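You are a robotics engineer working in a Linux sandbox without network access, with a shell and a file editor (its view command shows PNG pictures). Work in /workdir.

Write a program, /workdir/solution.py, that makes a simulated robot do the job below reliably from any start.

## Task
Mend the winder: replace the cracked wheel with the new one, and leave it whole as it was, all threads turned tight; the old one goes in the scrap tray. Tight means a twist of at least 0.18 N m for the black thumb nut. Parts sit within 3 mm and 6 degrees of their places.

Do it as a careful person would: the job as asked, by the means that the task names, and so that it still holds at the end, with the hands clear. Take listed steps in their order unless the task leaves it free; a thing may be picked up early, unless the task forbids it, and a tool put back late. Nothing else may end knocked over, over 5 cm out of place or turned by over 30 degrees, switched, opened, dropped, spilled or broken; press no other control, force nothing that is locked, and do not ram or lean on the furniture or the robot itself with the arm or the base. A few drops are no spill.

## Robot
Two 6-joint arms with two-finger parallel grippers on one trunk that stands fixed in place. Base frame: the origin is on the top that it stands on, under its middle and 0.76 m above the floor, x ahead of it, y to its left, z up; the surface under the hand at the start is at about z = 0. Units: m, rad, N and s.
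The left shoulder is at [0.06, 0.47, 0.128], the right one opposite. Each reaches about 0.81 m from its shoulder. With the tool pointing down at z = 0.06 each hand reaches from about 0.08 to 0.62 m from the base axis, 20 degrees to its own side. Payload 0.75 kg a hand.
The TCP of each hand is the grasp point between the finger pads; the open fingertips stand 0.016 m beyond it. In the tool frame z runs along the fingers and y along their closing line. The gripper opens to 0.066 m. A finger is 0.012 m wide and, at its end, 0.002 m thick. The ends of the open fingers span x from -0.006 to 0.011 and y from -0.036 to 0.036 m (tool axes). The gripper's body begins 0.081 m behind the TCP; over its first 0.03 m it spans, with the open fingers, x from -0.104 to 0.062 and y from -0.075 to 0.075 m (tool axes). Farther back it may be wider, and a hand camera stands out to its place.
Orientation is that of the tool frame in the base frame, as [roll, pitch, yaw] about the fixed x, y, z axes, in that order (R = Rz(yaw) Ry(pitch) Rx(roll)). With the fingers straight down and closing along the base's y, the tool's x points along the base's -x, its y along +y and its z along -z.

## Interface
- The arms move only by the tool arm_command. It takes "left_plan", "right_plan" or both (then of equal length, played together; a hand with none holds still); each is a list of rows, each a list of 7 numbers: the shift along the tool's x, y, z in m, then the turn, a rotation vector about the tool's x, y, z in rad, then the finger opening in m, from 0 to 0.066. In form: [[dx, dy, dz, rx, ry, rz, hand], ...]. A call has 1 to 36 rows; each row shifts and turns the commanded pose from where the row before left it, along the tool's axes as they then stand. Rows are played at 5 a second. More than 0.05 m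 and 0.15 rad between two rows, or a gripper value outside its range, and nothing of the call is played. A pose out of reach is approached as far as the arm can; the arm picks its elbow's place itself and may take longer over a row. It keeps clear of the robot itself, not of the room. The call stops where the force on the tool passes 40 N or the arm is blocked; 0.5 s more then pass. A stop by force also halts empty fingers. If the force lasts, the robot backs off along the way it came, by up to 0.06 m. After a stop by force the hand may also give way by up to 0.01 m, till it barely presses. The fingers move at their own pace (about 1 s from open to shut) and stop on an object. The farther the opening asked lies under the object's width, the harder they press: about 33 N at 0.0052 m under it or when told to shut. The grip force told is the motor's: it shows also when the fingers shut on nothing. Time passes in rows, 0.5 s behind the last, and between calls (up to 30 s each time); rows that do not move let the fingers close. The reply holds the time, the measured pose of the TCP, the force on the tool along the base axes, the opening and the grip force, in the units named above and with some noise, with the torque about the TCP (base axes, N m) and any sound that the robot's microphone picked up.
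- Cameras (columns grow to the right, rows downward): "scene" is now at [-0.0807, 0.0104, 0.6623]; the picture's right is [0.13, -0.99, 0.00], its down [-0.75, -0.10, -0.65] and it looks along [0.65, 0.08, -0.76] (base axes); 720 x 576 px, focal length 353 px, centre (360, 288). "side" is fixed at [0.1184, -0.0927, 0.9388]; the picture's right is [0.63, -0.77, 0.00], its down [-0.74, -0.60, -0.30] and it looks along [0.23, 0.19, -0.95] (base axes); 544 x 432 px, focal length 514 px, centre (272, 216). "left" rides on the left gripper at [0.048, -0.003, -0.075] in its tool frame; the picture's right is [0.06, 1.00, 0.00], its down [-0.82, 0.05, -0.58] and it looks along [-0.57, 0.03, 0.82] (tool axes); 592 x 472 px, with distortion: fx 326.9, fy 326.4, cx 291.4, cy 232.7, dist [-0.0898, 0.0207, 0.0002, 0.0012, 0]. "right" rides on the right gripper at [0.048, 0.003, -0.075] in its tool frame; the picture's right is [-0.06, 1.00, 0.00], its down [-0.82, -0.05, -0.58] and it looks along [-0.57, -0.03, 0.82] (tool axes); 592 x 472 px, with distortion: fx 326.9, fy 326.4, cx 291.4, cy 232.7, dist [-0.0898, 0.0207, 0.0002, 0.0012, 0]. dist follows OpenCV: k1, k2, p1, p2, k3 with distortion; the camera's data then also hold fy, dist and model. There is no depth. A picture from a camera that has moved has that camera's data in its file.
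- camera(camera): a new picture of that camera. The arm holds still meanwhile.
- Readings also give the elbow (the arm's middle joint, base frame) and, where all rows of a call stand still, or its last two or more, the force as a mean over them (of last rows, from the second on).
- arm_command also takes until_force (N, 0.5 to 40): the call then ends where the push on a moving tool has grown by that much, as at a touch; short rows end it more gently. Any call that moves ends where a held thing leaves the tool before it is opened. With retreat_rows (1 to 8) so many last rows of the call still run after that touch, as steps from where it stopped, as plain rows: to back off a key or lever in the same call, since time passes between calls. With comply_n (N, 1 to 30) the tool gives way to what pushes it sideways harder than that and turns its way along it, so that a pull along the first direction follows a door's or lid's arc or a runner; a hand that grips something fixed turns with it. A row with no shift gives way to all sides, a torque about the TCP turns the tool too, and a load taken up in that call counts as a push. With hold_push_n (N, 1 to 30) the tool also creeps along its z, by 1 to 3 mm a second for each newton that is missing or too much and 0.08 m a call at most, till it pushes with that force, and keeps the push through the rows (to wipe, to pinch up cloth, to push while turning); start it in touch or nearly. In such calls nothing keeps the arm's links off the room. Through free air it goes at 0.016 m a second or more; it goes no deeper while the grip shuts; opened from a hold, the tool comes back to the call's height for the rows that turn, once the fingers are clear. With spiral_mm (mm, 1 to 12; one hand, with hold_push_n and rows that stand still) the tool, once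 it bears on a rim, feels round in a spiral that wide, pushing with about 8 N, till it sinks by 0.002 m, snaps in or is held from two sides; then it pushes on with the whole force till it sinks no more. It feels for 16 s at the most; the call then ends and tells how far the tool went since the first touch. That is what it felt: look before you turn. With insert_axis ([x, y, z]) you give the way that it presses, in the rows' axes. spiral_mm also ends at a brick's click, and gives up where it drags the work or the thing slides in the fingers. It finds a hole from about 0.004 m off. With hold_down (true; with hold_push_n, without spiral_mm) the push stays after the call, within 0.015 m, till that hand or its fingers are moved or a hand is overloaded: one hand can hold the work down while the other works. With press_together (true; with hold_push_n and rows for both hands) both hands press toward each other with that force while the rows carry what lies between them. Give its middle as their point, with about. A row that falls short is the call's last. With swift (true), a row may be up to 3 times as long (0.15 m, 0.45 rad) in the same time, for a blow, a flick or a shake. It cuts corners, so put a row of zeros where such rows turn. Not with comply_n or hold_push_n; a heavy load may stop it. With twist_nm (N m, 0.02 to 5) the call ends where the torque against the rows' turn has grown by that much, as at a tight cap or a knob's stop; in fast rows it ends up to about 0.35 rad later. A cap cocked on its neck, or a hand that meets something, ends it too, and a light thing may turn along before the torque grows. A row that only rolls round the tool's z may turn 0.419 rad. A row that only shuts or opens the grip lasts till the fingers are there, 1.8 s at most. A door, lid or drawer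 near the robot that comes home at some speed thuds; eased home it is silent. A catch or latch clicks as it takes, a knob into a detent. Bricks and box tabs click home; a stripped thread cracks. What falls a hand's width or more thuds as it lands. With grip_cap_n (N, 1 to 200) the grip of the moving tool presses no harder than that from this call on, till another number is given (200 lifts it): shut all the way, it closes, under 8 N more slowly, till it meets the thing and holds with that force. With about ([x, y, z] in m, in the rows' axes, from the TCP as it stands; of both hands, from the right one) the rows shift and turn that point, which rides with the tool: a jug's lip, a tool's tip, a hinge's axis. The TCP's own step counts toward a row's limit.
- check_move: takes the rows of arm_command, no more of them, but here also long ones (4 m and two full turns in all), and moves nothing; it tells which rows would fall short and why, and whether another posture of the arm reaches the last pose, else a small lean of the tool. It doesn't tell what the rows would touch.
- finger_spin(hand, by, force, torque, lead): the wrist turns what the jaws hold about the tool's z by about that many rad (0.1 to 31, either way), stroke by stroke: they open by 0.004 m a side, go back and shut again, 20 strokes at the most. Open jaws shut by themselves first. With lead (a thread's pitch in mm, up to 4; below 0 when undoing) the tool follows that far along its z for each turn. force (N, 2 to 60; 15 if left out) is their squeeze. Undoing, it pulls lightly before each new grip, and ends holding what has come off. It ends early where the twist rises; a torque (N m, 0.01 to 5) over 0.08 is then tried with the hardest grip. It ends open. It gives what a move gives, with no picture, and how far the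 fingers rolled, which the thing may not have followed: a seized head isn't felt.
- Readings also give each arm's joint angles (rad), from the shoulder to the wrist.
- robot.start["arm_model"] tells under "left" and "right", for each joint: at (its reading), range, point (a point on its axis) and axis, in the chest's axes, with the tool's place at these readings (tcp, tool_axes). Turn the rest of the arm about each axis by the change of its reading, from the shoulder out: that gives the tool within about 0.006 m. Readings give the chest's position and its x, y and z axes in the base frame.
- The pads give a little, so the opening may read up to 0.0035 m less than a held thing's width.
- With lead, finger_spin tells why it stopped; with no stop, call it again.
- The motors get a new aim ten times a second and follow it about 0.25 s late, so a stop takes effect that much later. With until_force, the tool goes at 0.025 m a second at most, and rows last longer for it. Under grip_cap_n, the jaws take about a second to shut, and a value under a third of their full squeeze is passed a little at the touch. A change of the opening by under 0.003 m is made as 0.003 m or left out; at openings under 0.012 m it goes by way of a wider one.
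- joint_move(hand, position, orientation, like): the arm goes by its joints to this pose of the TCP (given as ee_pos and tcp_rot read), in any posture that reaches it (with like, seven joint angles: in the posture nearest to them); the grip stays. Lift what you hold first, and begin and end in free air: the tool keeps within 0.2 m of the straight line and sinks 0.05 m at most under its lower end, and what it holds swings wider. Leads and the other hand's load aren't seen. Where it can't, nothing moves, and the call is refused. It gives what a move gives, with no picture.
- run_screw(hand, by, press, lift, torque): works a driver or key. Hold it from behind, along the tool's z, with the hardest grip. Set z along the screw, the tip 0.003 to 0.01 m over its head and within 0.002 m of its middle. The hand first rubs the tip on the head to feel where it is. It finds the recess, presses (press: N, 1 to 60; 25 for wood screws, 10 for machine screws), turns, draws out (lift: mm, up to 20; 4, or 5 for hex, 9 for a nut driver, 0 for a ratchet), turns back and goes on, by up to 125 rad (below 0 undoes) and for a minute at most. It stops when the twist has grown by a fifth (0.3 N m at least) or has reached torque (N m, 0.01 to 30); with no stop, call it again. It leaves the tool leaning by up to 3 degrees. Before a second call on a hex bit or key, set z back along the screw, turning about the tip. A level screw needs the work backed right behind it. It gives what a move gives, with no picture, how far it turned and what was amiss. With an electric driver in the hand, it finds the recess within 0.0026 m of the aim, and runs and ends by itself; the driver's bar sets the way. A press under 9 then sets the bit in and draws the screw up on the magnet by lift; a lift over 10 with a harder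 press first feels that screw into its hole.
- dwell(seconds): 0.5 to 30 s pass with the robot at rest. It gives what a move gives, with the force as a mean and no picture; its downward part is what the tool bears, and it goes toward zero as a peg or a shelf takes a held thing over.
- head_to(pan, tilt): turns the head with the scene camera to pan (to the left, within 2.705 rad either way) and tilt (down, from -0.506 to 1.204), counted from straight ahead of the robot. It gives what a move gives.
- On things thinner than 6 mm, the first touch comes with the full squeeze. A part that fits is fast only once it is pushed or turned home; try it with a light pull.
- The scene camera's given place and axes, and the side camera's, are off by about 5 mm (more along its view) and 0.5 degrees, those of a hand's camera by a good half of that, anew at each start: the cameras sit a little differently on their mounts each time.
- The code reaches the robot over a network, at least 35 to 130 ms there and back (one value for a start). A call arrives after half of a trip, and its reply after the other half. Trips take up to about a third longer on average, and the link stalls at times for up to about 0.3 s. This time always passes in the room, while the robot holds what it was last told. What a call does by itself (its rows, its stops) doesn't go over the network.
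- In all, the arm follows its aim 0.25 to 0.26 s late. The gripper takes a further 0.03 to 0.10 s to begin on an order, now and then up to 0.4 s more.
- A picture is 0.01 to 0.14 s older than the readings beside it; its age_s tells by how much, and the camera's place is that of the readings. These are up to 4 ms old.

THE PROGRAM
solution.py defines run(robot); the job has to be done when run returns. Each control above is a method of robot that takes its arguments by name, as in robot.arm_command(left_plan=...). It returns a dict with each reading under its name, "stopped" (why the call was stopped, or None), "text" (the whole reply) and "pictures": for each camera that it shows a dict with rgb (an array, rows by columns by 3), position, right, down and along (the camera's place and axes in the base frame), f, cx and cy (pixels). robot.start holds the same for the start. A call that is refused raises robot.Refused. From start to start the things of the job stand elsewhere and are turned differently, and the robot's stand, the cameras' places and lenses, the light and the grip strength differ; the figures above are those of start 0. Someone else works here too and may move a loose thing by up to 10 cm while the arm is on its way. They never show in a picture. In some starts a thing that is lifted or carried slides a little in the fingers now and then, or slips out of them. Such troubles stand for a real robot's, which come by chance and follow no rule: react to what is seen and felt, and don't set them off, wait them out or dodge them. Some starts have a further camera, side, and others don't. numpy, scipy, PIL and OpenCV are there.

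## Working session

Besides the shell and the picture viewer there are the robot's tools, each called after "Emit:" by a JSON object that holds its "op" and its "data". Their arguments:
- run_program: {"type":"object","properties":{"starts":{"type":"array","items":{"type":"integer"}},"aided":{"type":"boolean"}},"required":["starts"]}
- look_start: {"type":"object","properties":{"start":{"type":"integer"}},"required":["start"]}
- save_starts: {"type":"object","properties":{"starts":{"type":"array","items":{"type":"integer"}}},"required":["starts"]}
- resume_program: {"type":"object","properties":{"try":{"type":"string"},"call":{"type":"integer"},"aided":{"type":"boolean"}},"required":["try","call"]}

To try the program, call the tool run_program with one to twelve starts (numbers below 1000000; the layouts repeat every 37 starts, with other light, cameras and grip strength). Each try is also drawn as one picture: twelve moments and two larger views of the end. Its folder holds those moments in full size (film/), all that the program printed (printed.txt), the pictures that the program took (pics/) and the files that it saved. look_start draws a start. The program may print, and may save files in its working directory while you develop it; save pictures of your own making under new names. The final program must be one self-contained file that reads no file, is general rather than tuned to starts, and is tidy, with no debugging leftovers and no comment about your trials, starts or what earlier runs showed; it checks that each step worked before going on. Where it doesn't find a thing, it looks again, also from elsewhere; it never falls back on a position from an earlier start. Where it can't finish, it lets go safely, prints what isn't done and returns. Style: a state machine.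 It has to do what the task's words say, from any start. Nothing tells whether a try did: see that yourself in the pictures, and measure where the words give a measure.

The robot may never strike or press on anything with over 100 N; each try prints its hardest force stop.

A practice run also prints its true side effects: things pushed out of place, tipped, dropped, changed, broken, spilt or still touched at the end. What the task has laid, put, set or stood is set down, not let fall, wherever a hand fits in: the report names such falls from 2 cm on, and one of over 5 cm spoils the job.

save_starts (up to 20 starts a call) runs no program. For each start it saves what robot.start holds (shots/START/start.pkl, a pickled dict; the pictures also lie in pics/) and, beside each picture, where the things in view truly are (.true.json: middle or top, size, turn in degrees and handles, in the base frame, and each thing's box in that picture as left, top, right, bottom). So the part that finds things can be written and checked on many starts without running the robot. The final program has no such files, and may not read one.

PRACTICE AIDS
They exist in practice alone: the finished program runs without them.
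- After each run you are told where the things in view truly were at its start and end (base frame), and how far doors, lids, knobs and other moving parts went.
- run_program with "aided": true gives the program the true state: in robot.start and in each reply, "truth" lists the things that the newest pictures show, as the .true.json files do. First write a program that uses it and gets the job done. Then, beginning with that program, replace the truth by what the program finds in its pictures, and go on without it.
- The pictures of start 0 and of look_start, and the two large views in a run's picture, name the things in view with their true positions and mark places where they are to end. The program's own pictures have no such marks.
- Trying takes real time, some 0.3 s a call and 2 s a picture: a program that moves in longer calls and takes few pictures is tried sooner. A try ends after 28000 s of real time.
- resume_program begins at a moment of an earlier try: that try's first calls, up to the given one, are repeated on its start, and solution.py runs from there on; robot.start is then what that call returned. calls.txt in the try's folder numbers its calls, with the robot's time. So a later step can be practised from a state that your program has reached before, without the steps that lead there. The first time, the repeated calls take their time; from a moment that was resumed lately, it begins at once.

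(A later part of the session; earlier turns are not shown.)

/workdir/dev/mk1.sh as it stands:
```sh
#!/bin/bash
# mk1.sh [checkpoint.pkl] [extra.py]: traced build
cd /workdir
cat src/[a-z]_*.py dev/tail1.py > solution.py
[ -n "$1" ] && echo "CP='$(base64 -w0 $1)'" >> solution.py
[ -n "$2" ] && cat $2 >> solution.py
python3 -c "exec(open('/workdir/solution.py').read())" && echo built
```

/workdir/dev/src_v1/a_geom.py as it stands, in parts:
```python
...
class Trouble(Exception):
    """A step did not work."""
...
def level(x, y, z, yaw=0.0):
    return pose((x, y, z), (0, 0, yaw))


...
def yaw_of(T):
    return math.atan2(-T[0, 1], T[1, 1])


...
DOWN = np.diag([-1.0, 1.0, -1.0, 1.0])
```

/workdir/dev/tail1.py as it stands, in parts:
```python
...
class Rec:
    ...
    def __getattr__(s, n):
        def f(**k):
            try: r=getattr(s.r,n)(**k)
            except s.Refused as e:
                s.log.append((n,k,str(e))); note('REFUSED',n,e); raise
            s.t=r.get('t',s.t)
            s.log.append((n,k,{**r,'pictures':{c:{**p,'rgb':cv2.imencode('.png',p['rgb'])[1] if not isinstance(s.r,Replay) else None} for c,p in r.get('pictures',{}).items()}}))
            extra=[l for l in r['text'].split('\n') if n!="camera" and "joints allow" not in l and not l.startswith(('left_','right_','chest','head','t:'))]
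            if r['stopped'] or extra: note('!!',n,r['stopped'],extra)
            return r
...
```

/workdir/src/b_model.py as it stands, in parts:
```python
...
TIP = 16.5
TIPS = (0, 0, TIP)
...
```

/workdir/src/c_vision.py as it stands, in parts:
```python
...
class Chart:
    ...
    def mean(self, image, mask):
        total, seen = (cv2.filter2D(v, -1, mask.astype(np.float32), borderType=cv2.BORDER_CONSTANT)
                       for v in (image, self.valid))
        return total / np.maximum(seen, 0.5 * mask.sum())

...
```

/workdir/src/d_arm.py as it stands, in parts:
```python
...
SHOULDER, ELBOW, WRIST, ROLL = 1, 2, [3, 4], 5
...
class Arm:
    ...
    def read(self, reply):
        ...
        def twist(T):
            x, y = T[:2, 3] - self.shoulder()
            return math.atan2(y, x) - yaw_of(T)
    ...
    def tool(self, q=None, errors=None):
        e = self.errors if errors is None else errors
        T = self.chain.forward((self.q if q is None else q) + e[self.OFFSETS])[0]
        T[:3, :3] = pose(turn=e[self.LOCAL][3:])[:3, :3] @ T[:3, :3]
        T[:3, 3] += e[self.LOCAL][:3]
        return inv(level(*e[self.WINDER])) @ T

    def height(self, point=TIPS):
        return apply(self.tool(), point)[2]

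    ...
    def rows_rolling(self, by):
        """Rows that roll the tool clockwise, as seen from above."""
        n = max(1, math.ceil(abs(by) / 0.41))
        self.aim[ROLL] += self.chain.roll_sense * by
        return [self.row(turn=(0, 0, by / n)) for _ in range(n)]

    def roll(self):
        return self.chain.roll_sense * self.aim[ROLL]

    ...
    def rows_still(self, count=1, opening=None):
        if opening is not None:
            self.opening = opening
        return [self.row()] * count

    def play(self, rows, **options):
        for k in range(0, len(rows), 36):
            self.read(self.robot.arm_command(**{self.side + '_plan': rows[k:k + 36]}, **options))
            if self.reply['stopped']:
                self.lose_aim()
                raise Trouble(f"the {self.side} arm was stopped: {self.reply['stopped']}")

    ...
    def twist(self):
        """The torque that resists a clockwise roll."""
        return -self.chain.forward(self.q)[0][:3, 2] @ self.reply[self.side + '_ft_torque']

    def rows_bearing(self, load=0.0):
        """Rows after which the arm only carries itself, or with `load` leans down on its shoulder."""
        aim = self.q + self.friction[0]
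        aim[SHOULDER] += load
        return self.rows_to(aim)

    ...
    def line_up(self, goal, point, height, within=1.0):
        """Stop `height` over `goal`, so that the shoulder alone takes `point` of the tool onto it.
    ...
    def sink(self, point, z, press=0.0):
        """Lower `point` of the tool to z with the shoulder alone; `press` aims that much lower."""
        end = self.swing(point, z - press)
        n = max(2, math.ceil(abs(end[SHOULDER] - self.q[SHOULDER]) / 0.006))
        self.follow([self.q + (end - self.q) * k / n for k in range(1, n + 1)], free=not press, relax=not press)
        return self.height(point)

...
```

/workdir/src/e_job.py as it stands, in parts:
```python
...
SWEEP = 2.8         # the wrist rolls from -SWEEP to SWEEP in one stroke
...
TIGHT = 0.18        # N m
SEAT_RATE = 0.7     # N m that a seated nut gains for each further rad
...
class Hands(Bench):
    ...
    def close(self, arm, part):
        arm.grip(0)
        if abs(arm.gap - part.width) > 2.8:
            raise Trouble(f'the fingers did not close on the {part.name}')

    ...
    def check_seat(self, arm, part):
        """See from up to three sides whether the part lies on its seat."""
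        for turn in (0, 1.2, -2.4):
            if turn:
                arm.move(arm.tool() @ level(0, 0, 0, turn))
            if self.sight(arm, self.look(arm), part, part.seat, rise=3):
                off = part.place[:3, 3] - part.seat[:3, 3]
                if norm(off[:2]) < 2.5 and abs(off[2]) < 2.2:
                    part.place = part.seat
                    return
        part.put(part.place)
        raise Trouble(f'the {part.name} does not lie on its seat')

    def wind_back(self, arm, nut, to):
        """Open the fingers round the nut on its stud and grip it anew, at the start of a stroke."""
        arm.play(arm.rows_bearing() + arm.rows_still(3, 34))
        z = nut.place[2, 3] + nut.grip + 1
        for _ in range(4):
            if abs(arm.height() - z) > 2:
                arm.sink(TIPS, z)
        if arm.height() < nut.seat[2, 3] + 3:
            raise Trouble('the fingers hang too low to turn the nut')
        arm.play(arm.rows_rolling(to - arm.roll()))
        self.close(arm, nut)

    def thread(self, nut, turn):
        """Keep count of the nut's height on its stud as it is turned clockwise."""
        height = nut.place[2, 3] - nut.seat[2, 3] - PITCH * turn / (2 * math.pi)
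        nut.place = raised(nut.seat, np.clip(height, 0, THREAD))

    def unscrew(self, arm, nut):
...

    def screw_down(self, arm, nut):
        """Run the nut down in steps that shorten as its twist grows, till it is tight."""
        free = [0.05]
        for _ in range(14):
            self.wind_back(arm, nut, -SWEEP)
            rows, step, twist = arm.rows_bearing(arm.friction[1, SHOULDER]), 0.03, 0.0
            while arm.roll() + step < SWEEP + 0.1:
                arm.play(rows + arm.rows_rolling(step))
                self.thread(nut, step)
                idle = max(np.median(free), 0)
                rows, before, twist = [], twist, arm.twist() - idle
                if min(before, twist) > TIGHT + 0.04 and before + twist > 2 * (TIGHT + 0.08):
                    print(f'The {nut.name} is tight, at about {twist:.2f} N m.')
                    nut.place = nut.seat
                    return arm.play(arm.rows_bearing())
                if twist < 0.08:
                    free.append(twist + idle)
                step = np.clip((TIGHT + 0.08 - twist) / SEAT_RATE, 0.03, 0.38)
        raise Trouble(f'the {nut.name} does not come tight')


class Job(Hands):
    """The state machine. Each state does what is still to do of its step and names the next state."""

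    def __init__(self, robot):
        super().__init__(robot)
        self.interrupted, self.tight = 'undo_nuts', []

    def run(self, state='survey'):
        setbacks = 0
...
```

```bash
cd /workdir; sed -i 's/and "joints allow" not in l/and "joints allow" not in l and "stops so far" not in l/' dev/tail1.py; for s in 0 5 11; do grep -v "joints allow" runs/014_start$s/trace.txt | sed -n '1,/===== lift_bridge/p' | grep "overview\|close\|carry_off" -A1 | grep "overview\|close\|look"| cut -c1-150 ; echo; done; tail -22 runs/015_start0/trace.txt | cut -c1-150
```

```text
   3     8 overview: 0.98/203 [314.8  -7.   -0.2]/-0.01
  26    53  close: tip [41.7 -0.6 69.2] yaw 2.48 tilt 0.5 gap 25.9 roll 2.80 M -0.03
  33    68  close: tip [40.3  0.5 64.4] yaw 2.48 tilt 0.1 gap 25.9 roll 2.80 M 0.05
  38    79  close: tip [41.6  0.1 73.7] yaw 2.48 tilt 0.7 gap 25.5 roll 2.80 M 0.03
  44    92  close: tip [41.9 -0.5 72. ] yaw 2.48 tilt 0.3 gap 24.9 roll 2.80 M 0.05
  50   106  close: tip [41.2 -0.2 67.2] yaw 2.47 tilt 0.0 gap 25.0 roll 2.80 M -0.02
  55   117  close: tip [41.6 -0.2 73.5] yaw 2.47 tilt 0.3 gap 25.1 roll 2.80 M -0.04
  63   134  close: tip [41.3 -0.  72.3] yaw 2.48 tilt 0.3 gap 25.4 roll 2.80 M -0.01
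  66   140   look 0.98/57 0.98/58 0.92/159 jump [-0.4 -0.4 -0.2] tip [40.   0.6 92.2] yaw 1.78 tilt 0.7 gap 24.9 held [-2.8  0.1  3.1] [-0.4 -0.7 -0. 
  89   181  close: tip [-41.3   0.5  65.5] yaw 2.35 tilt 0.1 gap 25.5 roll 2.80 M 0.02
  94   193  close: tip [-40.9  -0.1  69.4] yaw 2.34 tilt 0.5 gap 25.6 roll 2.80 M 0.07
 100   206  close: tip [-41.1   0.4  68.2] yaw 2.35 tilt 0.1 gap 25.7 roll 2.80 M 0.01
 105   218  close: tip [-40.6  -0.1  70.9] yaw 2.35 tilt 0.5 gap 25.9 roll 2.80 M -0.05
 111   232  close: tip [-40.8   0.2  70. ] yaw 2.35 tilt 0.1 gap 25.9 roll 2.80 M 0.03
 116   243  close: tip [-41.2   0.4  72.3] yaw 2.34 tilt 0.2 gap 25.7 roll 2.80 M 0.05
 122   257  close: tip [-40.9   0.1  72.5] yaw 2.35 tilt 0.2 gap 25.1 roll 2.80 M 0.04
 128   270  close: tip [-40.9  -0.1  73.7] yaw 2.34 tilt 0.3 gap 24.8 roll 2.80 M -0.02
 131   276   look 0.92/58 0.92/58 0.74/140 jump [ 0.2 -0.4 -0.1] tip [-40.8  -0.2  93.8] yaw 1.66 tilt 0.6 gap 24.8 held [-2.4  0.1  2.8] [-0.1 -0.8 -

   3     8 overview: 0.99/203 [261.7   3.3   5.3]/-0.01
  24    45  close: tip [41.4 -0.7 70.9] yaw 2.30 tilt 0.6 gap 25.0 roll 2.80 M -0.02
  30    58  close: tip [40.3  0.9 64.5] yaw 2.30 tilt 0.3 gap 25.5 roll 2.80 M -0.03
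  35    68  close: tip [41.3 -0.2 67.1] yaw 2.29 tilt 0.2 gap 25.2 roll 2.80 M -0.01
  40    80  close: tip [40.8  0.4 71.3] yaw 2.30 tilt 0.2 gap 25.2 roll 2.80 M 0.05
  46    92  close: tip [41.   0.4 69.9] yaw 2.30 tilt 0.1 gap 25.5 roll 2.80 M 0.01
  51   103  close: tip [41.2  0.2 73. ] yaw 2.29 tilt 0.5 gap 25.7 roll 2.80 M -0.02
  57   116  close: tip [41.7 -0.2 73.3] yaw 2.30 tilt 0.3 gap 25.7 roll 2.80 M 0.03
  60   122   look 0.98/58 0.98/55 0.94/164 jump [ 0.2 -0.3 -0.2] tip [40.9  0.3 93.8] yaw 1.61 tilt 0.6 gap 25.7 held [-3.4  0.1  3.7] [-0.3 -0.6 -0. 
  85   168  close: tip [-40.6  -0.5  66.7] yaw 2.15 tilt 0.1 gap 24.7 roll 2.80 M 0.02
  90   179  close: tip [-40.3  -0.8  69.2] yaw 2.15 tilt 0.2 gap 24.7 roll 2.80 M 0.05
  96   192  close: tip [-41.3   0.5  65.3] yaw 2.15 tilt 0.4 gap 25.0 roll 2.80 M 0.01
 101   203  close: tip [-41.2   0.5  67.8] yaw 2.15 tilt 0.3 gap 25.2 roll 2.80 M -0.01
 106   214  close: tip [-40.9  -0.1  69.5] yaw 2.15 tilt 0.1 gap 25.5 roll 2.80 M -0.02
 111   225  close: tip [-40.5  -0.6  72.3] yaw 2.15 tilt 0.2 gap 25.5 roll 2.80 M 0.01
 117   238  close: tip [-40.5  -0.7  73.9] yaw 2.15 tilt 0.2 gap 25.7 roll 2.80 M 0.01
 120   244   look 0.95/58 0.92/56 0.79/137 jump [ 0.4 -0.   0.2] tip [-40.6  -1.7  94.2] yaw 1.45 tilt 0.4 gap 25.7 held [-3.6  0.1  4.5] [-0.3 -0.6 -

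   3     8 overview: 0.99/155 [317.4 103.    3.1]/-0.00
  25    49  close: tip [40.   0.6 67. ] yaw 2.57 tilt 0.2 gap 25.7 roll 2.80 M 0.08
  30    60  close: tip [40.6  0.7 69.9] yaw 2.57 tilt 0.5 gap 25.4 roll 2.80 M 0.02
  36    73  close: tip [40.6  0.8 67.3] yaw 2.57 tilt 0.1 gap 24.8 roll 2.80 M 0.04
  41    84  close: tip [40.2  1.1 70. ] yaw 2.57 tilt 0.2 gap 25.1 roll 2.80 M 0.01
  46    95  close: tip [40.5  1.  72.4] yaw 2.57 tilt 0.6 gap 25.1 roll 2.80 M -0.05
  52   108  close: tip [40.5  1.2 70.5] yaw 2.57 tilt 0.2 gap 25.1 roll 2.80 M 0.0
  57   119  close: tip [40.4  0.9 74.5] yaw 2.57 tilt 0.4 gap 25.1 roll 2.80 M -0.02
  63   132  close: tip [40.9  1.  71.9] yaw 2.57 tilt 0.2 gap 25.1 roll 2.80 M 0.03
  69   144  close: tip [41.9  0.1 72.5] yaw 2.57 tilt 0.4 gap 25.1 roll 2.80 M -0.02
  74   156  close: tip [40.9  0.5 74.3] yaw 2.57 tilt 0.4 gap 25.4 roll 2.80 M -0.01
  80   168  close: tip [41.   0.3 71. ] yaw 2.58 tilt 0.1 gap 25.7 roll 2.80 M -0.02
  85   180  close: tip [40.4  1.1 73.8] yaw 2.58 tilt 0.2 gap 25.7 roll 2.80 M 0.0
  88   186   look 0.97/59 0.97/59 0.89/164 jump [-0.2 -0.8  0. ] tip [39.9  1.3 91.6] yaw 1.90 tilt 0.3 gap 25.7 held [-1.6  0.1  3.1] [-0.2 -0.7 -0. 
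 109   222  close: tip [-41.2   0.3  66.8] yaw 2.43 tilt 0.2 gap 25.7 roll 2.80 M 0.02
 114   233  close: tip [-41.4   0.6  69.1] yaw 2.43 tilt 0.3 gap 25.7 roll 2.80 M 0.05
 120   246  close: tip [-40.8  -0.1  67.9] yaw 2.43 tilt 0.2 gap 25.7 roll 2.80 M -0.02
 125   257  close: tip [-40.9  -0.1  70. ] yaw 2.43 tilt 0.2 gap 25.7 roll 2.80 M 0.09
 130   268  close: tip [-41.   -0.1  72. ] yaw 2.43 tilt 0.3 gap 25.1 roll 2.80 M 0.03
 136   281  close: tip [-40.3  -0.6  70.1] yaw 2.43 tilt 0.1 gap 24.8 roll 2.80 M 0.02
 141   292  close: tip [-40.7  -0.2  71.4] yaw 2.43 tilt 0.2 gap 24.8 roll 2.80 M -0.06
 144   298   look 1.00/60 0.98/61 0.84/163 jump [ 0.5  0.  -0.7] tip [-39.9  -1.4  92.4] yaw 1.74 tilt 0.9 gap 24.8 held [-2.9  0.1  2.1] [-0.3 -0.9 -

 671   989  !! arm_command None ['stops so far: 1, the hardest at 40 N']
 671   989  twist: 0.15 roll -1.08 tip [-40.4  -3.8  64.2] yaw -0.07 tilt 3.3 gap 24.8
 672   990  !! arm_command None ['stops so far: 1, the hardest at 40 N']
 672   990  twist: 0.15 roll -0.87 tip [-40.4  -3.4  64.1] yaw -0.27 tilt 3.3 gap 24.9
 673   991  !! arm_command None ['stops so far: 1, the hardest at 40 N']
 673   991  twist: 0.28 roll -0.66 tip [-40.5  -3.1  64.1] yaw -0.47 tilt 3.2 gap 24.9
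 674   992  !! arm_command None ['stops so far: 1, the hardest at 40 N']
 674   992  twist: 0.28 roll -0.62 tip [-40.4  -3.   64.1] yaw -0.51 tilt 3.2 gap 24.9
 675   992  !! arm_command None ['stops so far: 1, the hardest at 40 N']
 675   992  twist: 0.32 roll -0.59 tip [-40.2  -3.1  64.1] yaw -0.53 tilt 3.2 gap 24.9
 676   993  !! arm_command None ['stops so far: 1, the hardest at 40 N']
 677   995 !! arm_command None ['stops so far: 1, the hardest at 40 N']
 678   997 !! arm_command None ['stops so far: 1, the hardest at 40 N']
 678   997 check_seat left near nut
 679   997  look 0.62/185 0.71/211 jump [-0.4  2.4 -0.8] tip [-39.5  -0.2  85.5] yaw -0.54 tilt 3.4 gap 35.9
 679   997  sight: near nut True 0.86/73 [-38.8  -1.5  58.3]/0.78 from [-41.  -0.  60.]/0.78
 680  1001  !! arm_command None ['stops so far: 1, the hardest at 40 N']
 681  1001  look 0.79/174 jump [-0.8  0.9 -0.3] tip [-40.1   0.7  85.2] yaw -1.74 tilt 3.8 gap 35.9
 681  1001  sight: near nut True 0.91/77 [-40.  -1.  58.]/0.78 from [-41.  -0.  60.]/0.78
 681  1001 ===== withdraw
 681  1001 rest left
 682  1006  !! arm_command None ['stops so far: 1, the hardest at 40 N']
```

```bash
cd /workdir; python3 - <<'E'
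p='src/e_job.py'; s=open(p).read()
a=s.index('    def wind_back('); b=s.index('    def thread(')
s=s[:a]+'''    def wind_back(self, arm, nut, to):
        """Open the fingers round the nut on its stud and grip it anew, at the start of a stroke."""
        z = nut.place[2, 3] + nut.grip + 0.5
        arm.play(arm.rows_bearing() + arm.rows_still(3, 42))
        for _ in range(3):
            if arm.height() < nut.seat[2, 3] + 4:
                arm.sink(TIPS, z + 1)
        if arm.height() < nut.seat[2, 3] + 3:
            raise Trouble('the fingers hang too low to turn the nut')
        arm.play(arm.rows_rolling(to - arm.roll()))
        arm.line_up(level(*nut.seat[:2, 3], z + TIP, yaw_of(arm.tool())) @ DOWN, TIPS, 0)
        for _ in range(3):
            if abs(arm.height() - z) > 2.2:
                arm.sink(TIPS, z)
        self.close(arm, nut)

'''+s[b:]
a=s.index('    def screw_down('); b=s.index('class Job(Hands)')
s=s[:a]+'''    def screw_down(self, arm, nut):
        """Turn the nut in steps that shorten as its twist grows, till a fresh grip finds it tight."""
        free, aim = [0.05], TIGHT + 0.08
        for _ in range(15):
            self.wind_back(arm, nut, -SWEEP)
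            rows, step, twists = arm.rows_bearing(arm.friction[1, SHOULDER]), 0.03, [0.0, 0.0]
            while arm.roll() + step < SWEEP + 0.1 and min(twists[-2:]) < aim - 0.02:
                arm.play(rows + arm.rows_rolling(step))
                self.thread(nut, step)
                if arm.twist() < 0.12:
                    free.append(arm.twist())
                twists.append(arm.twist() - max(np.median(free), 0))
                rows, step = [], np.clip((aim - twists[-1]) / SEAT_RATE, 0.03, 0.38)
            if arm.roll() < 0.3 - SWEEP:
                print(f'The {nut.name} is tight, at about {np.mean(twists[-2:]):.2f} N m.')
                nut.place = nut.seat
                return arm.play(arm.rows_bearing())
        raise Trouble(f'the {nut.name} does not come tight')


'''+s[b:]
open(p,'w').write(s)
E
dev/mk1.sh runs/014_start0/cp_247_screw_nuts.pkl
```

```text
built
```

Emit:
{"op": "resume_program", "data": {"try": "014_start0", "call": 247}}

```text
start 0: the program ran to its end; ended at 927 s after 368 calls; force stops 0; side effects: none; picture: runs/016_start0/film.png
truly, at the start (base frame, m): crank wheel middle [0.315, 0.061, 0.047], turned -90.0 degrees; winder spindle middle [0.315, -0.033, 0.046], turned -90.0 degrees; teal bobbin middle [0.315, -0.033, 0.056], turned -90.0 degrees; teal cotton reel middle [0.315, -0.088, 0.046], turned -90.0 degrees; new wheel middle [0.295, -0.185, 0.022], turned -90.0 degrees; steel bridge middle [0.315, 0.0, 0.056], turned -90.0 degrees; black thumb nut middle [0.274, 0.0, 0.067], turned -90.0 degrees; black thumb nut middle [0.356, 0.0, 0.067], turned -90.0 degrees; cracked wheel middle [0.315, 0.0, 0.039], turned -90.0 degrees; scrap tray top [0.32, 0.195, 0.013], turned -90.0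 degrees; scrap tray middle [0.32, 0.195, 0.02], turned -90.0 degrees; bobbin winder middle [0.315, 0.0, 0.042], turned -90.0 degrees; beige work board middle [0.34, 0.0, 0.012], turned -90.0 degrees; leaflet middle [0.63, -0.071, 0.133], turned -103.0 degrees; wrist strap middle [0.276, -0.43, 0.002]; charging cable plug middle [0.325, -0.448, 0.003], turned -54.0 degrees
truly, at the end (base frame, m): crank wheel middle [0.315, 0.061, 0.047], turned -90.0 degrees; winder spindle middle [0.315, -0.032, 0.046], turned -90.0 degrees; teal bobbin middle [0.315, -0.032, 0.056], turned -90.0 degrees; teal cotton reel middle [0.315, -0.087, 0.046], turned -90.0 degrees; new wheel middle [0.315, 0.001, 0.039], turned 67.0 degrees; steel bridge middle [0.315, 0.001, 0.056], turned 90.0 degrees; black thumb nut middle [0.274, 0.0, 0.067], turned -48.0 degrees; black thumb nut middle [0.356, 0.001, 0.067], turned -147.0 degrees; cracked wheel middle [0.312, 0.194, 0.026], turned 0.0 degrees; scrap tray top [0.32, 0.195, 0.013], turned -90.0 degrees; wrist strap middle [0.276, -0.43, 0.002]; charging cable plug middle [0.325, -0.448, 0.003], turned -54.0 degrees; scrap tray middle [0.32, 0.195, 0.02], turned -90.0 degrees; power bank middle [0.361, -0.515, 0.012], turned -101.0 degrees; handwritten list middle [0.394, 0.477, 0.0], its own corners [[0.267, 0.491, 0.0], [0.338, 0.362, 0.0], [0.522, 0.462, 0.0], [0.451, 0.592, 0.0]], 100% lying open; charging cable middle [0.465, -0.509, 0.014]
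The far nut is tight, at about 0.28 N m.
The near nut is tight, at about 0.33 N m.
The winder is mended and the cracked wheel lies in the scrap tray.
```

```bash
cd /workdir; grep -v " look \| sight: " runs/016_start0/trace.txt | cut -c1-130 | head -130
```

```text
 247     0 ===== screw_nuts
 247     0 rest right
 248   484 approach left far nut
 254   494  line_up: 1 calls miss [-0.  -0.3] h 14.7
 256   496  sink: to 13.6 at [-82.4 130.4  12.8]
 257   498 close: tip [-82.3 130.4  12.9] yaw 1.57 tilt 0.3 gap 25.0 roll -2.67 M 0.02
 257   498 carry_off left far nut
 259   502 slip_on far nut
 267   515  line_up: 2 calls miss [-0.2  0.1] h 11.5
 268   517  sink: to 73.0 at [40.9  0.5 68.7]
 269   519 sink: to 66.0 at [41.4 -0.  65.3]
 269   519 let_go far nut
 271   521 screw_down left far nut
 277   532  line_up: 4 calls miss [0.  0.1] h -0.4
 278   534  close: tip [40.7  0.9 71.9] yaw 1.78 tilt 0.3 gap 24.9 roll -2.79 M 0.01
 299   558  line_up: 3 calls miss [ 0.1 -1.2] h 1.1
 300   559  close: tip [41.1  0.6 72.3] yaw 1.78 tilt 0.3 gap 25.9 roll -2.79 M 0.03
 318   578  line_up: 0 calls miss [ 0.1 -0.9] h 0.6
 319   579  close: tip [40.9  0.9 70.3] yaw 1.79 tilt 0.3 gap 24.8 roll -2.80 M -0.03
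 337   597  line_up: 0 calls miss [ 0.5 -0.7] h -0.1
 338   599  close: tip [41.1  0.3 68.2] yaw 1.79 tilt 0.2 gap 25.9 roll -2.80 M 0.06
 358   620  line_up: 1 calls miss [-0.3 -0.6] h -1.8
 359   621  close: tip [40.9  0.7 66.7] yaw 1.79 tilt 0.3 gap 25.9 roll -2.79 M 0.01
 379   644  line_up: 2 calls miss [-0.5 -0.5] h -2.9
 380   645  sink: to 67.7 at [41.1  1.2 67.5]
 381   647  close: tip [41.   1.2 67.6] yaw 1.78 tilt 0.2 gap 25.5 roll -2.79 M 0.01
 401   669  line_up: 2 calls miss [-0.1 -0.2] h -1.0
 402   670  close: tip [41.3  0.4 64.7] yaw 1.78 tilt 0.2 gap 24.8 roll -2.79 M 0.02
 420   686  sink: to 67.0 at [41.9  1.7 69.3]
 422   692  line_up: 1 calls miss [-0.  -0.7] h 4.4
 423   694  sink: to 66.0 at [40.8  1.8 61.9]
 424   695  sink: to 66.0 at [41.3  2.  65.3]
 425   696  close: tip [41.   1.9 65.5] yaw 1.78 tilt 0.2 gap 25.9 roll -2.79 M 0.04
 426   698  twist: 0.14 roll -2.76 tip [40.9  1.9 65.5] yaw 1.77 tilt 0.2 gap 25.9
 426   698  twist: 0.14 roll -2.76 tip [40.9  1.9 65.5] yaw 1.77 tilt 0.2 gap 25.9
 427   698  twist: 0.31 roll -2.54 tip [41.3  1.9 65.6] yaw 1.56 tilt 0.2 gap 25.9
 427   698  twist: 0.31 roll -2.54 tip [41.3  1.9 65.6] yaw 1.56 tilt 0.2 gap 25.9
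 428   699  twist: 0.32 roll -2.51 tip [41.4  1.9 65.4] yaw 1.53 tilt 0.3 gap 25.9
 428   699  twist: 0.32 roll -2.51 tip [41.4  1.9 65.4] yaw 1.53 tilt 0.3 gap 25.9
 431   705 check_seat left far nut
 432   705 approach left near nut
 437   712  line_up: 1 calls miss [-0.2  0.1] h 17.3
 439   714  sink: to 13.6 at [ 79.8 122.8  13.2]
 440   716 close: tip [ 79.6 123.   13.1] yaw 1.57 tilt 0.3 gap 25.5 roll -2.38 M -0.00
 440   716 carry_off left near nut
 442   720 slip_on near nut
 448   734  line_up: 1 calls miss [-0.3 -0.8] h 9.6
 449   736  sink: to 73.0 at [-41.2   0.5  68.7]
 450   738 sink: to 66.0 at [-40.9   0.4  67.5]
 450   738 let_go near nut
 452   740 screw_down left near nut
 456   749  line_up: 2 calls miss [-0.4 -0.8] h -2.1
 457   751  close: tip [-40.8   0.9  70.1] yaw 1.63 tilt 0.6 gap 25.2 roll -2.78 M 0.02
 476   771  line_up: 1 calls miss [0.2 0.1] h -1.5
 477   772  close: tip [-40.9   0.1  69.7] yaw 1.64 tilt 0.5 gap 25.5 roll -2.79 M 0.01
 487   781  twist: 0.11 roll 0.56 tip [-40.9   0.3  69. ] yaw -1.69 tilt 0.8 gap 25.2
 487   781  twist: 0.11 roll 0.56 tip [-40.9   0.3  69. ] yaw -1.69 tilt 0.8 gap 25.2
 487   781  twist: 0.11 roll 0.56 tip [-40.9   0.3  69. ] yaw -1.69 tilt 0.8 gap 25.2
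 495   791  line_up: 0 calls miss [-0.  -0.1] h -2.0
 496   792  close: tip [-40.8   0.1  68. ] yaw 1.65 tilt 0.5 gap 25.9 roll -2.80 M -0.03
 516   815  line_up: 2 calls miss [ 0.5 -0.7] h 0.6
 517   816  close: tip [-40.9   0.6  70. ] yaw 1.64 tilt 0.2 gap 24.8 roll -2.79 M 0.02
 536   836  line_up: 1 calls miss [ 0.3 -0.2] h 0.8
 537   838  close: tip [-41.   -0.   69.5] yaw 1.64 tilt 0.2 gap 25.7 roll -2.79 M 0.02
 556   858  line_up: 1 calls miss [-0.3  0.6] h 0.4
 557   859  close: tip [-41.   -0.5  68. ] yaw 1.64 tilt 0.3 gap 24.9 roll -2.79 M 0.01
 576   880  line_up: 1 calls miss [0.5 0.6] h 2.3
 577   881  sink: to 66.8 at [-41.4  -1.2  68.5]
 578   883  close: tip [-41.   -0.9  68.6] yaw 1.65 tilt 0.3 gap 25.9 roll -2.79 M 0.05
 596   901  line_up: 0 calls miss [-0.3  0.4] h 2.8
 597   903  sink: to 66.0 at [-40.7  -0.6  68.8]
 598   904  sink: to 66.0 at [-40.9  -0.6  66. ]
 599   906  close: tip [-41.1   0.1  66.3] yaw 1.64 tilt 1.2 gap 24.8 roll -2.79 M -0.01
 601   908  twist: 0.21 roll -2.45 tip [-40.8  -0.   66.3] yaw 1.32 tilt 1.2 gap 24.8
 601   908  twist: 0.21 roll -2.45 tip [-40.8  -0.   66.3] yaw 1.32 tilt 1.2 gap 24.8
 602   909  twist: 0.26 roll -2.33 tip [-40.7  -0.1  66.3] yaw 1.21 tilt 1.2 gap 24.8
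 602   909  twist: 0.26 roll -2.33 tip [-40.7  -0.1  66.3] yaw 1.21 tilt 1.2 gap 24.8
 603   910  twist: 0.26 roll -2.29 tip [-40.8   0.1  66.3] yaw 1.16 tilt 1.3 gap 24.8
 603   910  twist: 0.26 roll -2.29 tip [-40.8   0.1  66.3] yaw 1.16 tilt 1.3 gap 24.8
 604   910  twist: 0.29 roll -2.24 tip [-40.8  -0.1  66.3] yaw 1.12 tilt 1.2 gap 24.8
 604   910  twist: 0.29 roll -2.24 tip [-40.8  -0.1  66.3] yaw 1.12 tilt 1.2 gap 24.8
 605   911  twist: 0.37 roll -2.21 tip [-40.8   0.   66.3] yaw 1.09 tilt 1.3 gap 24.8
 605   911  twist: 0.37 roll -2.21 tip [-40.8   0.   66.3] yaw 1.09 tilt 1.3 gap 24.8
 607   914  line_up: 0 calls miss [-0.2 -0.3] h -1.0
 608   915  close: tip [-40.8   0.3  65.1] yaw 1.66 tilt 1.3 gap 24.9 roll -2.80 M 0.05
 609   916  twist: 0.33 roll -2.77 tip [-40.9   0.5  65.2] yaw 1.66 tilt 1.3 gap 24.9
 609   916  twist: 0.33 roll -2.77 tip [-40.9   0.5  65.2] yaw 1.66 tilt 1.3 gap 24.9
 610   917  twist: 0.40 roll -2.74 tip [-40.9   0.5  65.2] yaw 1.63 tilt 1.3 gap 24.8
 610   917  twist: 0.40 roll -2.74 tip [-40.9   0.5  65.2] yaw 1.63 tilt 1.3 gap 24.8
 613   922 check_seat left near nut
 614   922 ===== withdraw
 614   922 rest left
```

```bash
cd /workdir; python3 - <<'E'
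p='src/e_job.py'; s=open(p).read()
s=s.replace("if norm(off[:2]) < 2.5 and abs(off[2]) < 2.2:","if norm(off[:2]) < 2.5 and -4 < off[2] < 2.2:")
s=s.replace('''                if arm.twist() < 0.12:
                    free.append(arm.twist())
                twists.append(arm.twist() - max(np.median(free), 0))
''','''                twist = arm.twist()
                if twist < 0.12:
                    free.append(twist)
                twists.append(twist - max(np.median(free), 0))
''')
open(p,'w').write(s)
E
dev/mk1.sh
```

```text
built
```

Emit:
{"op": "run_program", "data": {"starts": [1,2,3,4,6,13]}}

```text
start 1: the program ran to its end; ended at 439 s after 207 calls; force stops 0; side effects: none; picture: runs/017_start1/film.png
truly, at the start (base frame, m): crank wheel middle [0.315, 0.061, 0.047], turned -90.0 degrees; winder spindle middle [0.315, -0.033, 0.046], turned -90.0 degrees; teal bobbin middle [0.315, -0.033, 0.056], turned -90.0 degrees; teal cotton reel middle [0.315, -0.088, 0.046], turned -90.0 degrees; new wheel middle [0.295, -0.185, 0.022], turned -90.0 degrees; steel bridge middle [0.315, 0.0, 0.056], turned -90.0 degrees; black thumb nut middle [0.274, 0.0, 0.067], turned -90.0 degrees; black thumb nut middle [0.356, 0.0, 0.067], turned -90.0 degrees; cracked wheel middle [0.315, 0.0, 0.039], turned -90.0 degrees; scrap tray top [0.32, 0.195, 0.013], turned -90.0 degrees; scrap tray middle [0.32, 0.195, 0.02], turned -90.0 degrees; bobbin winder middle [0.315, 0.0, 0.042], turned -90.0 degrees; beige work board middle [0.34, 0.0, 0.012], turned -90.0 degrees; leaflet middle [0.598, -0.068, 0.133], turned -91.0 degrees; crumpled tissue middle [0.618, 0.271, 0.008], its own corners [[0.61, 0.295, 0.0], [0.6, 0.259, 0.0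], [0.626, 0.251, 0.0], [0.641, 0.287, 0.0]], 56% lying open; bottle cap middle [0.659, 0.355, 0.185], turned -78.0 degrees
truly, at the end (base frame, m): crank wheel middle [0.314, 0.062, 0.047], turned -90.0 degrees; winder spindle middle [0.315, -0.032, 0.046], turned -90.0 degrees; teal bobbin middle [0.315, -0.032, 0.056], turned -90.0 degrees; teal cotton reel middle [0.315, -0.087, 0.046], turned -90.0 degrees; new wheel middle [0.295, -0.185, 0.022], turned -90.0 degrees; steel bridge middle [0.227, 0.03, 0.013], turned 180.0 degrees; black thumb nut middle [0.23, 0.129, 0.016], turned 2.0 degrees; black thumb nut middle [0.393, 0.125, 0.016], turned -66.0 degrees; cracked wheel middle [0.311, 0.198, 0.026], turned 0.0 degrees; scrap tray top [0.32, 0.195, 0.013], turned -90.0 degrees; bobbin winder middle [0.315, 0.001, 0.042], turned -90.0 degrees; beige work board middle [0.34, 0.0, 0.012], turned -90.0 degrees; scrap tray middle [0.32, 0.195, 0.02], turned -90.0 degrees; leaflet middle [0.598, -0.068, 0.133], turned -91.0 degrees; handwritten list middle [0.394, 0.477, 0.0], its own corners [[0.267, 0.491, 0.0], [0.338, 0.362, 0.0], [0.522, 0.462, 0.0], [0.451, 0.592, 0.0]], 100% lying open; blue door tag middle [0.571, 0.494, 0.004], turned to -0.0 degrees (shut -35.0, open 35.0)
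truly, parts that move: blue door tag turns from -35 (shut) to 35 (open) degrees: -0 at the start, -0 to -0 on the way, -0 at the end
Setback in fit_wheel: the winder is not where it was.
Setback in fit_wheel: the winder is not where it was.
Setback in fit_wheel: the winder is not where it was.
Setback in fit_wheel: the winder is not where it was.
Setback in fit_wheel: the winder is not where it was.
Setback in fit_wheel: the winder is not where it was.
Setback in fit_wheel: the winder is not where it was.
Giving up.

start 2: the program ran to its end; ended at 921 s after 611 calls; force stops 0; side effects: none; picture: runs/017_start2/film.png
truly, at the start (base frame, m): crank wheel middle [0.315, 0.061, 0.047], turned -90.0 degrees; winder spindle middle [0.315, -0.033, 0.046], turned -90.0 degrees; teal bobbin middle [0.315, -0.033, 0.056], turned -90.0 degrees; teal cotton reel middle [0.315, -0.088, 0.046], turned -90.0 degrees; new wheel middle [0.295, -0.185, 0.022], turned -90.0 degrees; steel bridge middle [0.315, 0.0, 0.056], turned -90.0 degrees; black thumb nut middle [0.274, 0.0, 0.067], turned -90.0 degrees; black thumb nut middle [0.356, 0.0, 0.067], turned -90.0 degrees; cracked wheel middle [0.315, 0.0, 0.039], turned -90.0 degrees; scrap tray top [0.32, 0.195, 0.013], turned -90.0 degrees; scrap tray middle [0.32, 0.195, 0.02], turned -90.0 degrees; sewing thread middle [0.263, -0.218, 0.0]; bobbin winder middle [0.315, 0.0, 0.042], turned -90.0 degrees; beige work board middle [0.34, 0.0, 0.012], turned -90.0 degrees; leaflet middle [0.63, -0.083, 0.133], turned -89.0 degrees; wrist strap middle [0.276, -0.43, 0.002]
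truly, at the end (base frame, m): crank wheel middle [0.317, 0.059, 0.047], turned -90.0 degrees; winder spindle middle [0.316, -0.034, 0.046], turned -90.0 degrees; teal bobbin middle [0.316, -0.034, 0.056], turned -90.0 degrees; teal cotton reel middle [0.316, -0.089, 0.046], turned -90.0 degrees; new wheel middle [0.316, -0.002, 0.039], turned 67.0 degrees; steel bridge middle [0.317, -0.001, 0.056], turned -90.0 degrees; black thumb nut middle [0.275, -0.001, 0.067], turned 39.0 degrees; black thumb nut middle [0.357, -0.002, 0.067], turned 165.0 degrees; cracked wheel middle [0.312, 0.197, 0.026], turned 0.0 degrees; scrap tray top [0.32, 0.195, 0.013], turned -90.0 degrees; wrist strap middle [0.276, -0.43, 0.002]; charging cable plug middle [0.325, -0.448, 0.003], turned -54.0 degrees; sewing thread middle [0.263, -0.218, 0.0]; scrap tray middle [0.32, 0.195, 0.02], turned -90.0 degrees; power bank middle [0.361, -0.515, 0.012], turned -101.0 degrees; handwritten list middle [0.394, 0.477, 0.0], its own corners [[0.267, 0.491, 0.0], [0.338, 0.362, 0.0], [0.522, 0.462, 0.0], [0.451, 0.592, 0.0]], 100% lying open
truly, parts that move: blue door tag turns from -35 (shut) to 35 (open) degrees: -0 at the start, -0 to -0 on the way, -0 at the end
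The far nut is tight, at about 0.30 N m.
The near nut is tight, at about 0.32 N m.
The winder is mended and the cracked wheel lies in the scrap tray.

start 3: the program ran to its end; ended at 1 s after 7 calls; force stops 0; side effects: none; picture: runs/017_start3/film.png
truly, at the start (base frame, m): crank wheel middle [0.315, 0.061, 0.047], turned -90.0 degrees; winder spindle middle [0.315, -0.033, 0.046], turned -90.0 degrees; teal bobbin middle [0.315, -0.033, 0.056], turned -90.0 degrees; teal cotton reel middle [0.315, -0.088, 0.046], turned -90.0 degrees; new wheel middle [0.295, -0.185, 0.022], turned -90.0 degrees; steel bridge middle [0.315, 0.0, 0.056], turned -90.0 degrees; black thumb nut middle [0.274, 0.0, 0.067], turned -90.0 degrees; black thumb nut middle [0.356, 0.0, 0.067], turned -90.0 degrees; cracked wheel middle [0.315, 0.0, 0.039], turned -90.0 degrees; scrap tray top [0.32, 0.195, 0.013], turned -90.0 degrees; scrap tray middle [0.32, 0.195, 0.02], turned -90.0 degrees; bobbin winder middle [0.315, 0.0, 0.042], turned -90.0 degrees; beige work board middle [0.34, 0.0, 0.012], turned -90.0 degrees; sewing thread middle [0.263, -0.217, 0.0]; leaflet middle [0.624, -0.054, 0.133], turned -99.0 degrees; crumpled tissue middle [0.618, 0.271, 0.008], its own corners [[0.61, 0.295, 0.0], [0.6, 0.259, 0.0], [0.626, 0.251, 0.0], [0.641, 0.287, 0.0]], 56% lying open
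truly, at the end (base frame, m): crank wheel middle [0.315, 0.061, 0.047], turned -90.0 degrees; winder spindle middle [0.315, -0.033, 0.046], turned -90.0 degrees; teal bobbin middle [0.315, -0.033, 0.056], turned -90.0 degrees; teal cotton reel middle [0.315, -0.088, 0.046], turned -90.0 degrees; new wheel middle [0.295, -0.185, 0.022], turned -90.0 degrees; steel bridge middle [0.315, 0.0, 0.056], turned -90.0 degrees; black thumb nut middle [0.274, 0.0, 0.067], turned -90.0 degrees; black thumb nut middle [0.356, 0.0, 0.067], turned -90.0 degrees; cracked wheel middle [0.315, 0.0, 0.039], turned -90.0 degrees; scrap tray top [0.32, 0.195, 0.013], turned -90.0 degrees; scrap tray middle [0.32, 0.195, 0.02], turned -90.0 degrees; bobbin winder middle [0.315, 0.0, 0.042], turned -90.0 degrees; beige work board middle [0.34, 0.0, 0.012], turned -90.0 degrees; sewing thread middle [0.263, -0.217, 0.0]; leaflet middle [0.624, -0.054, 0.133], turned -99.0 degrees; crumpled tissue middle [0.618, 0.271, 0.008], its own corners [[0.61, 0.295, 0.0], [0.6, 0.259, 0.0], [0.626, 0.251, 0.0], [0.641, 0.287, 0.0]], 56% lying open
Setback in survey: 0.0661 is not a number from 0 to 0.066.
Setback in survey: 0.0661 is not a number from 0 to 0.066.
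Setback in survey: 0.0661 is not a number from 0 to 0.066.
Setback in survey: 0.0661 is not a number from 0 to 0.066.
Setback in survey: 0.0661 is not a number from 0 to 0.066.
Setback in survey: 0.0661 is not a number from 0 to 0.066.
Setback in survey: 0.0661 is not a number from 0 to 0.066.
Giving up.

start 4: the program ran to its end; ended at 980 s after 629 calls; force stops 0; side effects: none; picture: runs/017_start4/film.png
truly, at the start (base frame, m): crank wheel middle [0.315, 0.061, 0.047], turned -90.0 degrees; winder spindle middle [0.315, -0.033, 0.046], turned -90.0 degrees; teal bobbin middle [0.315, -0.033, 0.056], turned -90.0 degrees; teal cotton reel middle [0.315, -0.088, 0.046], turned -90.0 degrees; new wheel middle [0.295, -0.185, 0.022], turned -90.0 degrees; steel bridge middle [0.315, 0.0, 0.056], turned -90.0 degrees; black thumb nut middle [0.274, 0.0, 0.067], turned -90.0 degrees; black thumb nut middle [0.356, 0.0, 0.067], turned -90.0 degrees; cracked wheel middle [0.315, 0.0, 0.039], turned -90.0 degrees; scrap tray top [0.32, 0.195, 0.013], turned -90.0 degrees; bobbin winder middle [0.315, 0.0, 0.042], turned -90.0 degrees; beige work board middle [0.34, 0.0, 0.012], turned -90.0 degrees; scrap tray middle [0.32, 0.195, 0.02], turned -90.0 degrees; leaflet middle [0.645, -0.076, 0.133], turned -102.0 degrees; wrist strap middle [0.276, -0.43, 0.002]; charging cable plug middle [0.325, -0.448, 0.003], turned -54.0 degrees
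truly, at the end (base frame, m): crank wheel middle [0.315, 0.062, 0.047], turned -90.0 degrees; winder spindle middle [0.314, -0.032, 0.046], turned -90.0 degrees; teal bobbin middle [0.314, -0.032, 0.056], turned -90.0 degrees; teal cotton reel middle [0.314, -0.087, 0.046], turned -90.0 degrees; new wheel middle [0.314, 0.001, 0.039], turned 67.0 degrees; steel bridge middle [0.314, 0.001, 0.056], turned -90.0 degrees; black thumb nut middle [0.273, 0.001, 0.067], turned 110.0 degrees; black thumb nut middle [0.355, 0.001, 0.067], turned 162.0 degrees; cracked wheel middle [0.313, 0.199, 0.026], turned 0.0 degrees; scrap tray top [0.32, 0.195, 0.013], turned -90.0 degrees; wrist strap middle [0.276, -0.43, 0.002]; charging cable plug middle [0.325, -0.448, 0.003], turned -54.0 degrees; scrap tray middle [0.32, 0.195, 0.02], turned -90.0 degrees; power bank middle [0.361, -0.515, 0.012], turned -101.0 degrees; handwritten list middle [0.394, 0.477, 0.0], its own corners [[0.267, 0.491, 0.0], [0.338, 0.362, 0.0], [0.522, 0.462, 0.0], [0.451, 0.592, 0.0]], 100% lying open; charging cable middle [0.465, -0.509, 0.014]
truly, parts that move: blue door tag turns from -35 (shut) to 35 (open) degrees: -0 at the start, -0 to -0 on the way, -0 at the end
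The far nut is tight, at about 0.42 N m.
The near nut is tight, at about 0.27 N m.
The winder is mended and the cracked wheel lies in the scrap tray.

start 6: the program ran to its end; ended at 907 s after 611 calls; force stops 0; side effects: none; picture: runs/017_start6/film.png
truly, at the start (base frame, m): crank wheel middle [0.265, 0.061, 0.047], turned -90.0 degrees; winder spindle middle [0.265, -0.033, 0.046], turned -90.0 degrees; teal bobbin middle [0.265, -0.033, 0.056], turned -90.0 degrees; teal cotton reel middle [0.265, -0.088, 0.046], turned -90.0 degrees; new wheel middle [0.245, -0.185, 0.022], turned -90.0 degrees; steel bridge middle [0.265, 0.0, 0.056], turned -90.0 degrees; black thumb nut middle [0.224, 0.0, 0.067], turned -90.0 degrees; black thumb nut middle [0.306, 0.0, 0.067], turned -90.0 degrees; cracked wheel middle [0.265, 0.0, 0.039], turned -90.0 degrees; scrap tray top [0.27, 0.195, 0.013], turned -90.0 degrees; scrap tray middle [0.27, 0.195, 0.02], turned -90.0 degrees; bobbin winder middle [0.265, 0.0, 0.042], turned -90.0 degrees; beige work board middle [0.29, 0.0, 0.012], turned -90.0 degrees; leaflet middle [0.558, -0.147, 0.133], turned -86.0 degrees; crumpled tissue middle [0.568, 0.271, 0.008], its own corners [[0.56, 0.295, 0.0], [0.55, 0.259, 0.0], [0.576, 0.251, 0.0], [0.591, 0.287, 0.0]], 56% lying open; bottle cap middle [0.609, 0.355, 0.185], turned -78.0 degrees
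truly, at the end (base frame, m): crank wheel middle [0.266, 0.059, 0.047], turned -90.0 degrees; winder spindle middle [0.266, -0.034, 0.046], turned -90.0 degrees; teal bobbin middle [0.266, -0.034, 0.056], turned -90.0 degrees; teal cotton reel middle [0.266, -0.09, 0.046], turned -90.0 degrees; new wheel middle [0.266, -0.002, 0.039], turned 67.0 degrees; steel bridge middle [0.267, -0.002, 0.056], turned -90.0 degrees; black thumb nut middle [0.225, -0.002, 0.067], turned 66.0 degrees; black thumb nut middle [0.307, -0.002, 0.067], turned 168.0 degrees; cracked wheel middle [0.265, 0.197, 0.026], turned 0.0 degrees; scrap tray top [0.27, 0.194, 0.013], turned -90.0 degrees; wrist strap middle [0.226, -0.43, 0.002]; charging cable plug middle [0.275, -0.448, 0.003], turned -54.0 degrees; scrap tray middle [0.27, 0.194, 0.02], turned -90.0 degrees; power bank middle [0.311, -0.515, 0.012], turned -101.0 degrees; handwritten list middle [0.344, 0.477, 0.0], its own corners [[0.217, 0.491, 0.0], [0.288, 0.362, 0.0], [0.472, 0.462, 0.0], [0.401, 0.592, 0.0]], 100% lying open; charging cable middle [0.415, -0.509, 0.014]
The far nut is tight, at about 0.26 N m.
The near nut is tight, at about 0.28 N m.
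The winder is mended and the cracked wheel lies in the scrap tray.

start 13: the program ran to its end; ended at 93 s after 35 calls; force stops 0; side effects: none; picture: runs/017_start13/film.png
truly, at the start (base frame, m): crank wheel middle [0.315, 0.161, 0.047], turned -90.0 degrees; winder spindle middle [0.315, 0.067, 0.046], turned -90.0 degrees; teal bobbin middle [0.315, 0.067, 0.056], turned -90.0 degrees; teal cotton reel middle [0.315, 0.012, 0.046], turned -90.0 degrees; new wheel middle [0.295, -0.085, 0.022], turned -90.0 degrees; steel bridge middle [0.315, 0.1, 0.056], turned -90.0 degrees; black thumb nut middle [0.274, 0.1, 0.067], turned -90.0 degrees; black thumb nut middle [0.356, 0.1, 0.067], turned -90.0 degrees; cracked wheel middle [0.315, 0.1, 0.039], turned -90.0 degrees; scrap tray top [0.32, 0.295, 0.013], turned -90.0 degrees; bobbin winder middle [0.315, 0.1, 0.042], turned -90.0 degrees; beige work board middle [0.34, 0.1, 0.012], turned -90.0 degrees; sewing thread middle [0.263, -0.117, 0.0]; scrap tray middle [0.32, 0.295, 0.02], turned -90.0 degrees; leaflet middle [0.612, 0.031, 0.133], turned -89.0 degrees; wrist strap middle [0.276, -0.33, 0.002]
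truly, at the end (base frame, m): crank wheel middle [0.315, 0.161, 0.047], turned -90.0 degrees; winder spindle middle [0.315, 0.067, 0.046], turned -90.0 degrees; teal bobbin middle [0.315, 0.067, 0.056], turned -90.0 degrees; teal cotton reel middle [0.315, 0.012, 0.046], turned -90.0 degrees; new wheel middle [0.295, -0.085, 0.022], turned -90.0 degrees; steel bridge middle [0.315, 0.1, 0.056], turned -90.0 degrees; black thumb nut middle [0.274, 0.1, 0.067], turned -90.0 degrees; black thumb nut middle [0.356, 0.1, 0.067], turned -90.0 degrees; cracked wheel middle [0.315, 0.1, 0.039], turned -90.0 degrees; scrap tray top [0.32, 0.295, 0.013], turned -90.0 degrees; bobbin winder middle [0.315, 0.1, 0.042], turned -90.0 degrees; beige work board middle [0.34, 0.1, 0.012], turned -90.0 degrees; wrist strap middle [0.276, -0.33, 0.002]; charging cable plug middle [0.325, -0.348, 0.003], turned -54.0 degrees; scrap tray middle [0.32, 0.295, 0.02], turned -90.0 degrees; power bank middle [0.361, -0.415, 0.012], turned -101.0 degrees
Setback in undo_nuts: the winder is not where it was.
Setback in undo_nuts: the winder is not where it was.
Setback in undo_nuts: the winder is not where it was.
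Setback in undo_nuts: the winder is not where it was.
Setback in undo_nuts: the winder is not where it was.
Setback in undo_nuts: the winder is not where it was.
Setback in undo_nuts: the winder is not where it was.
Giving up.
```

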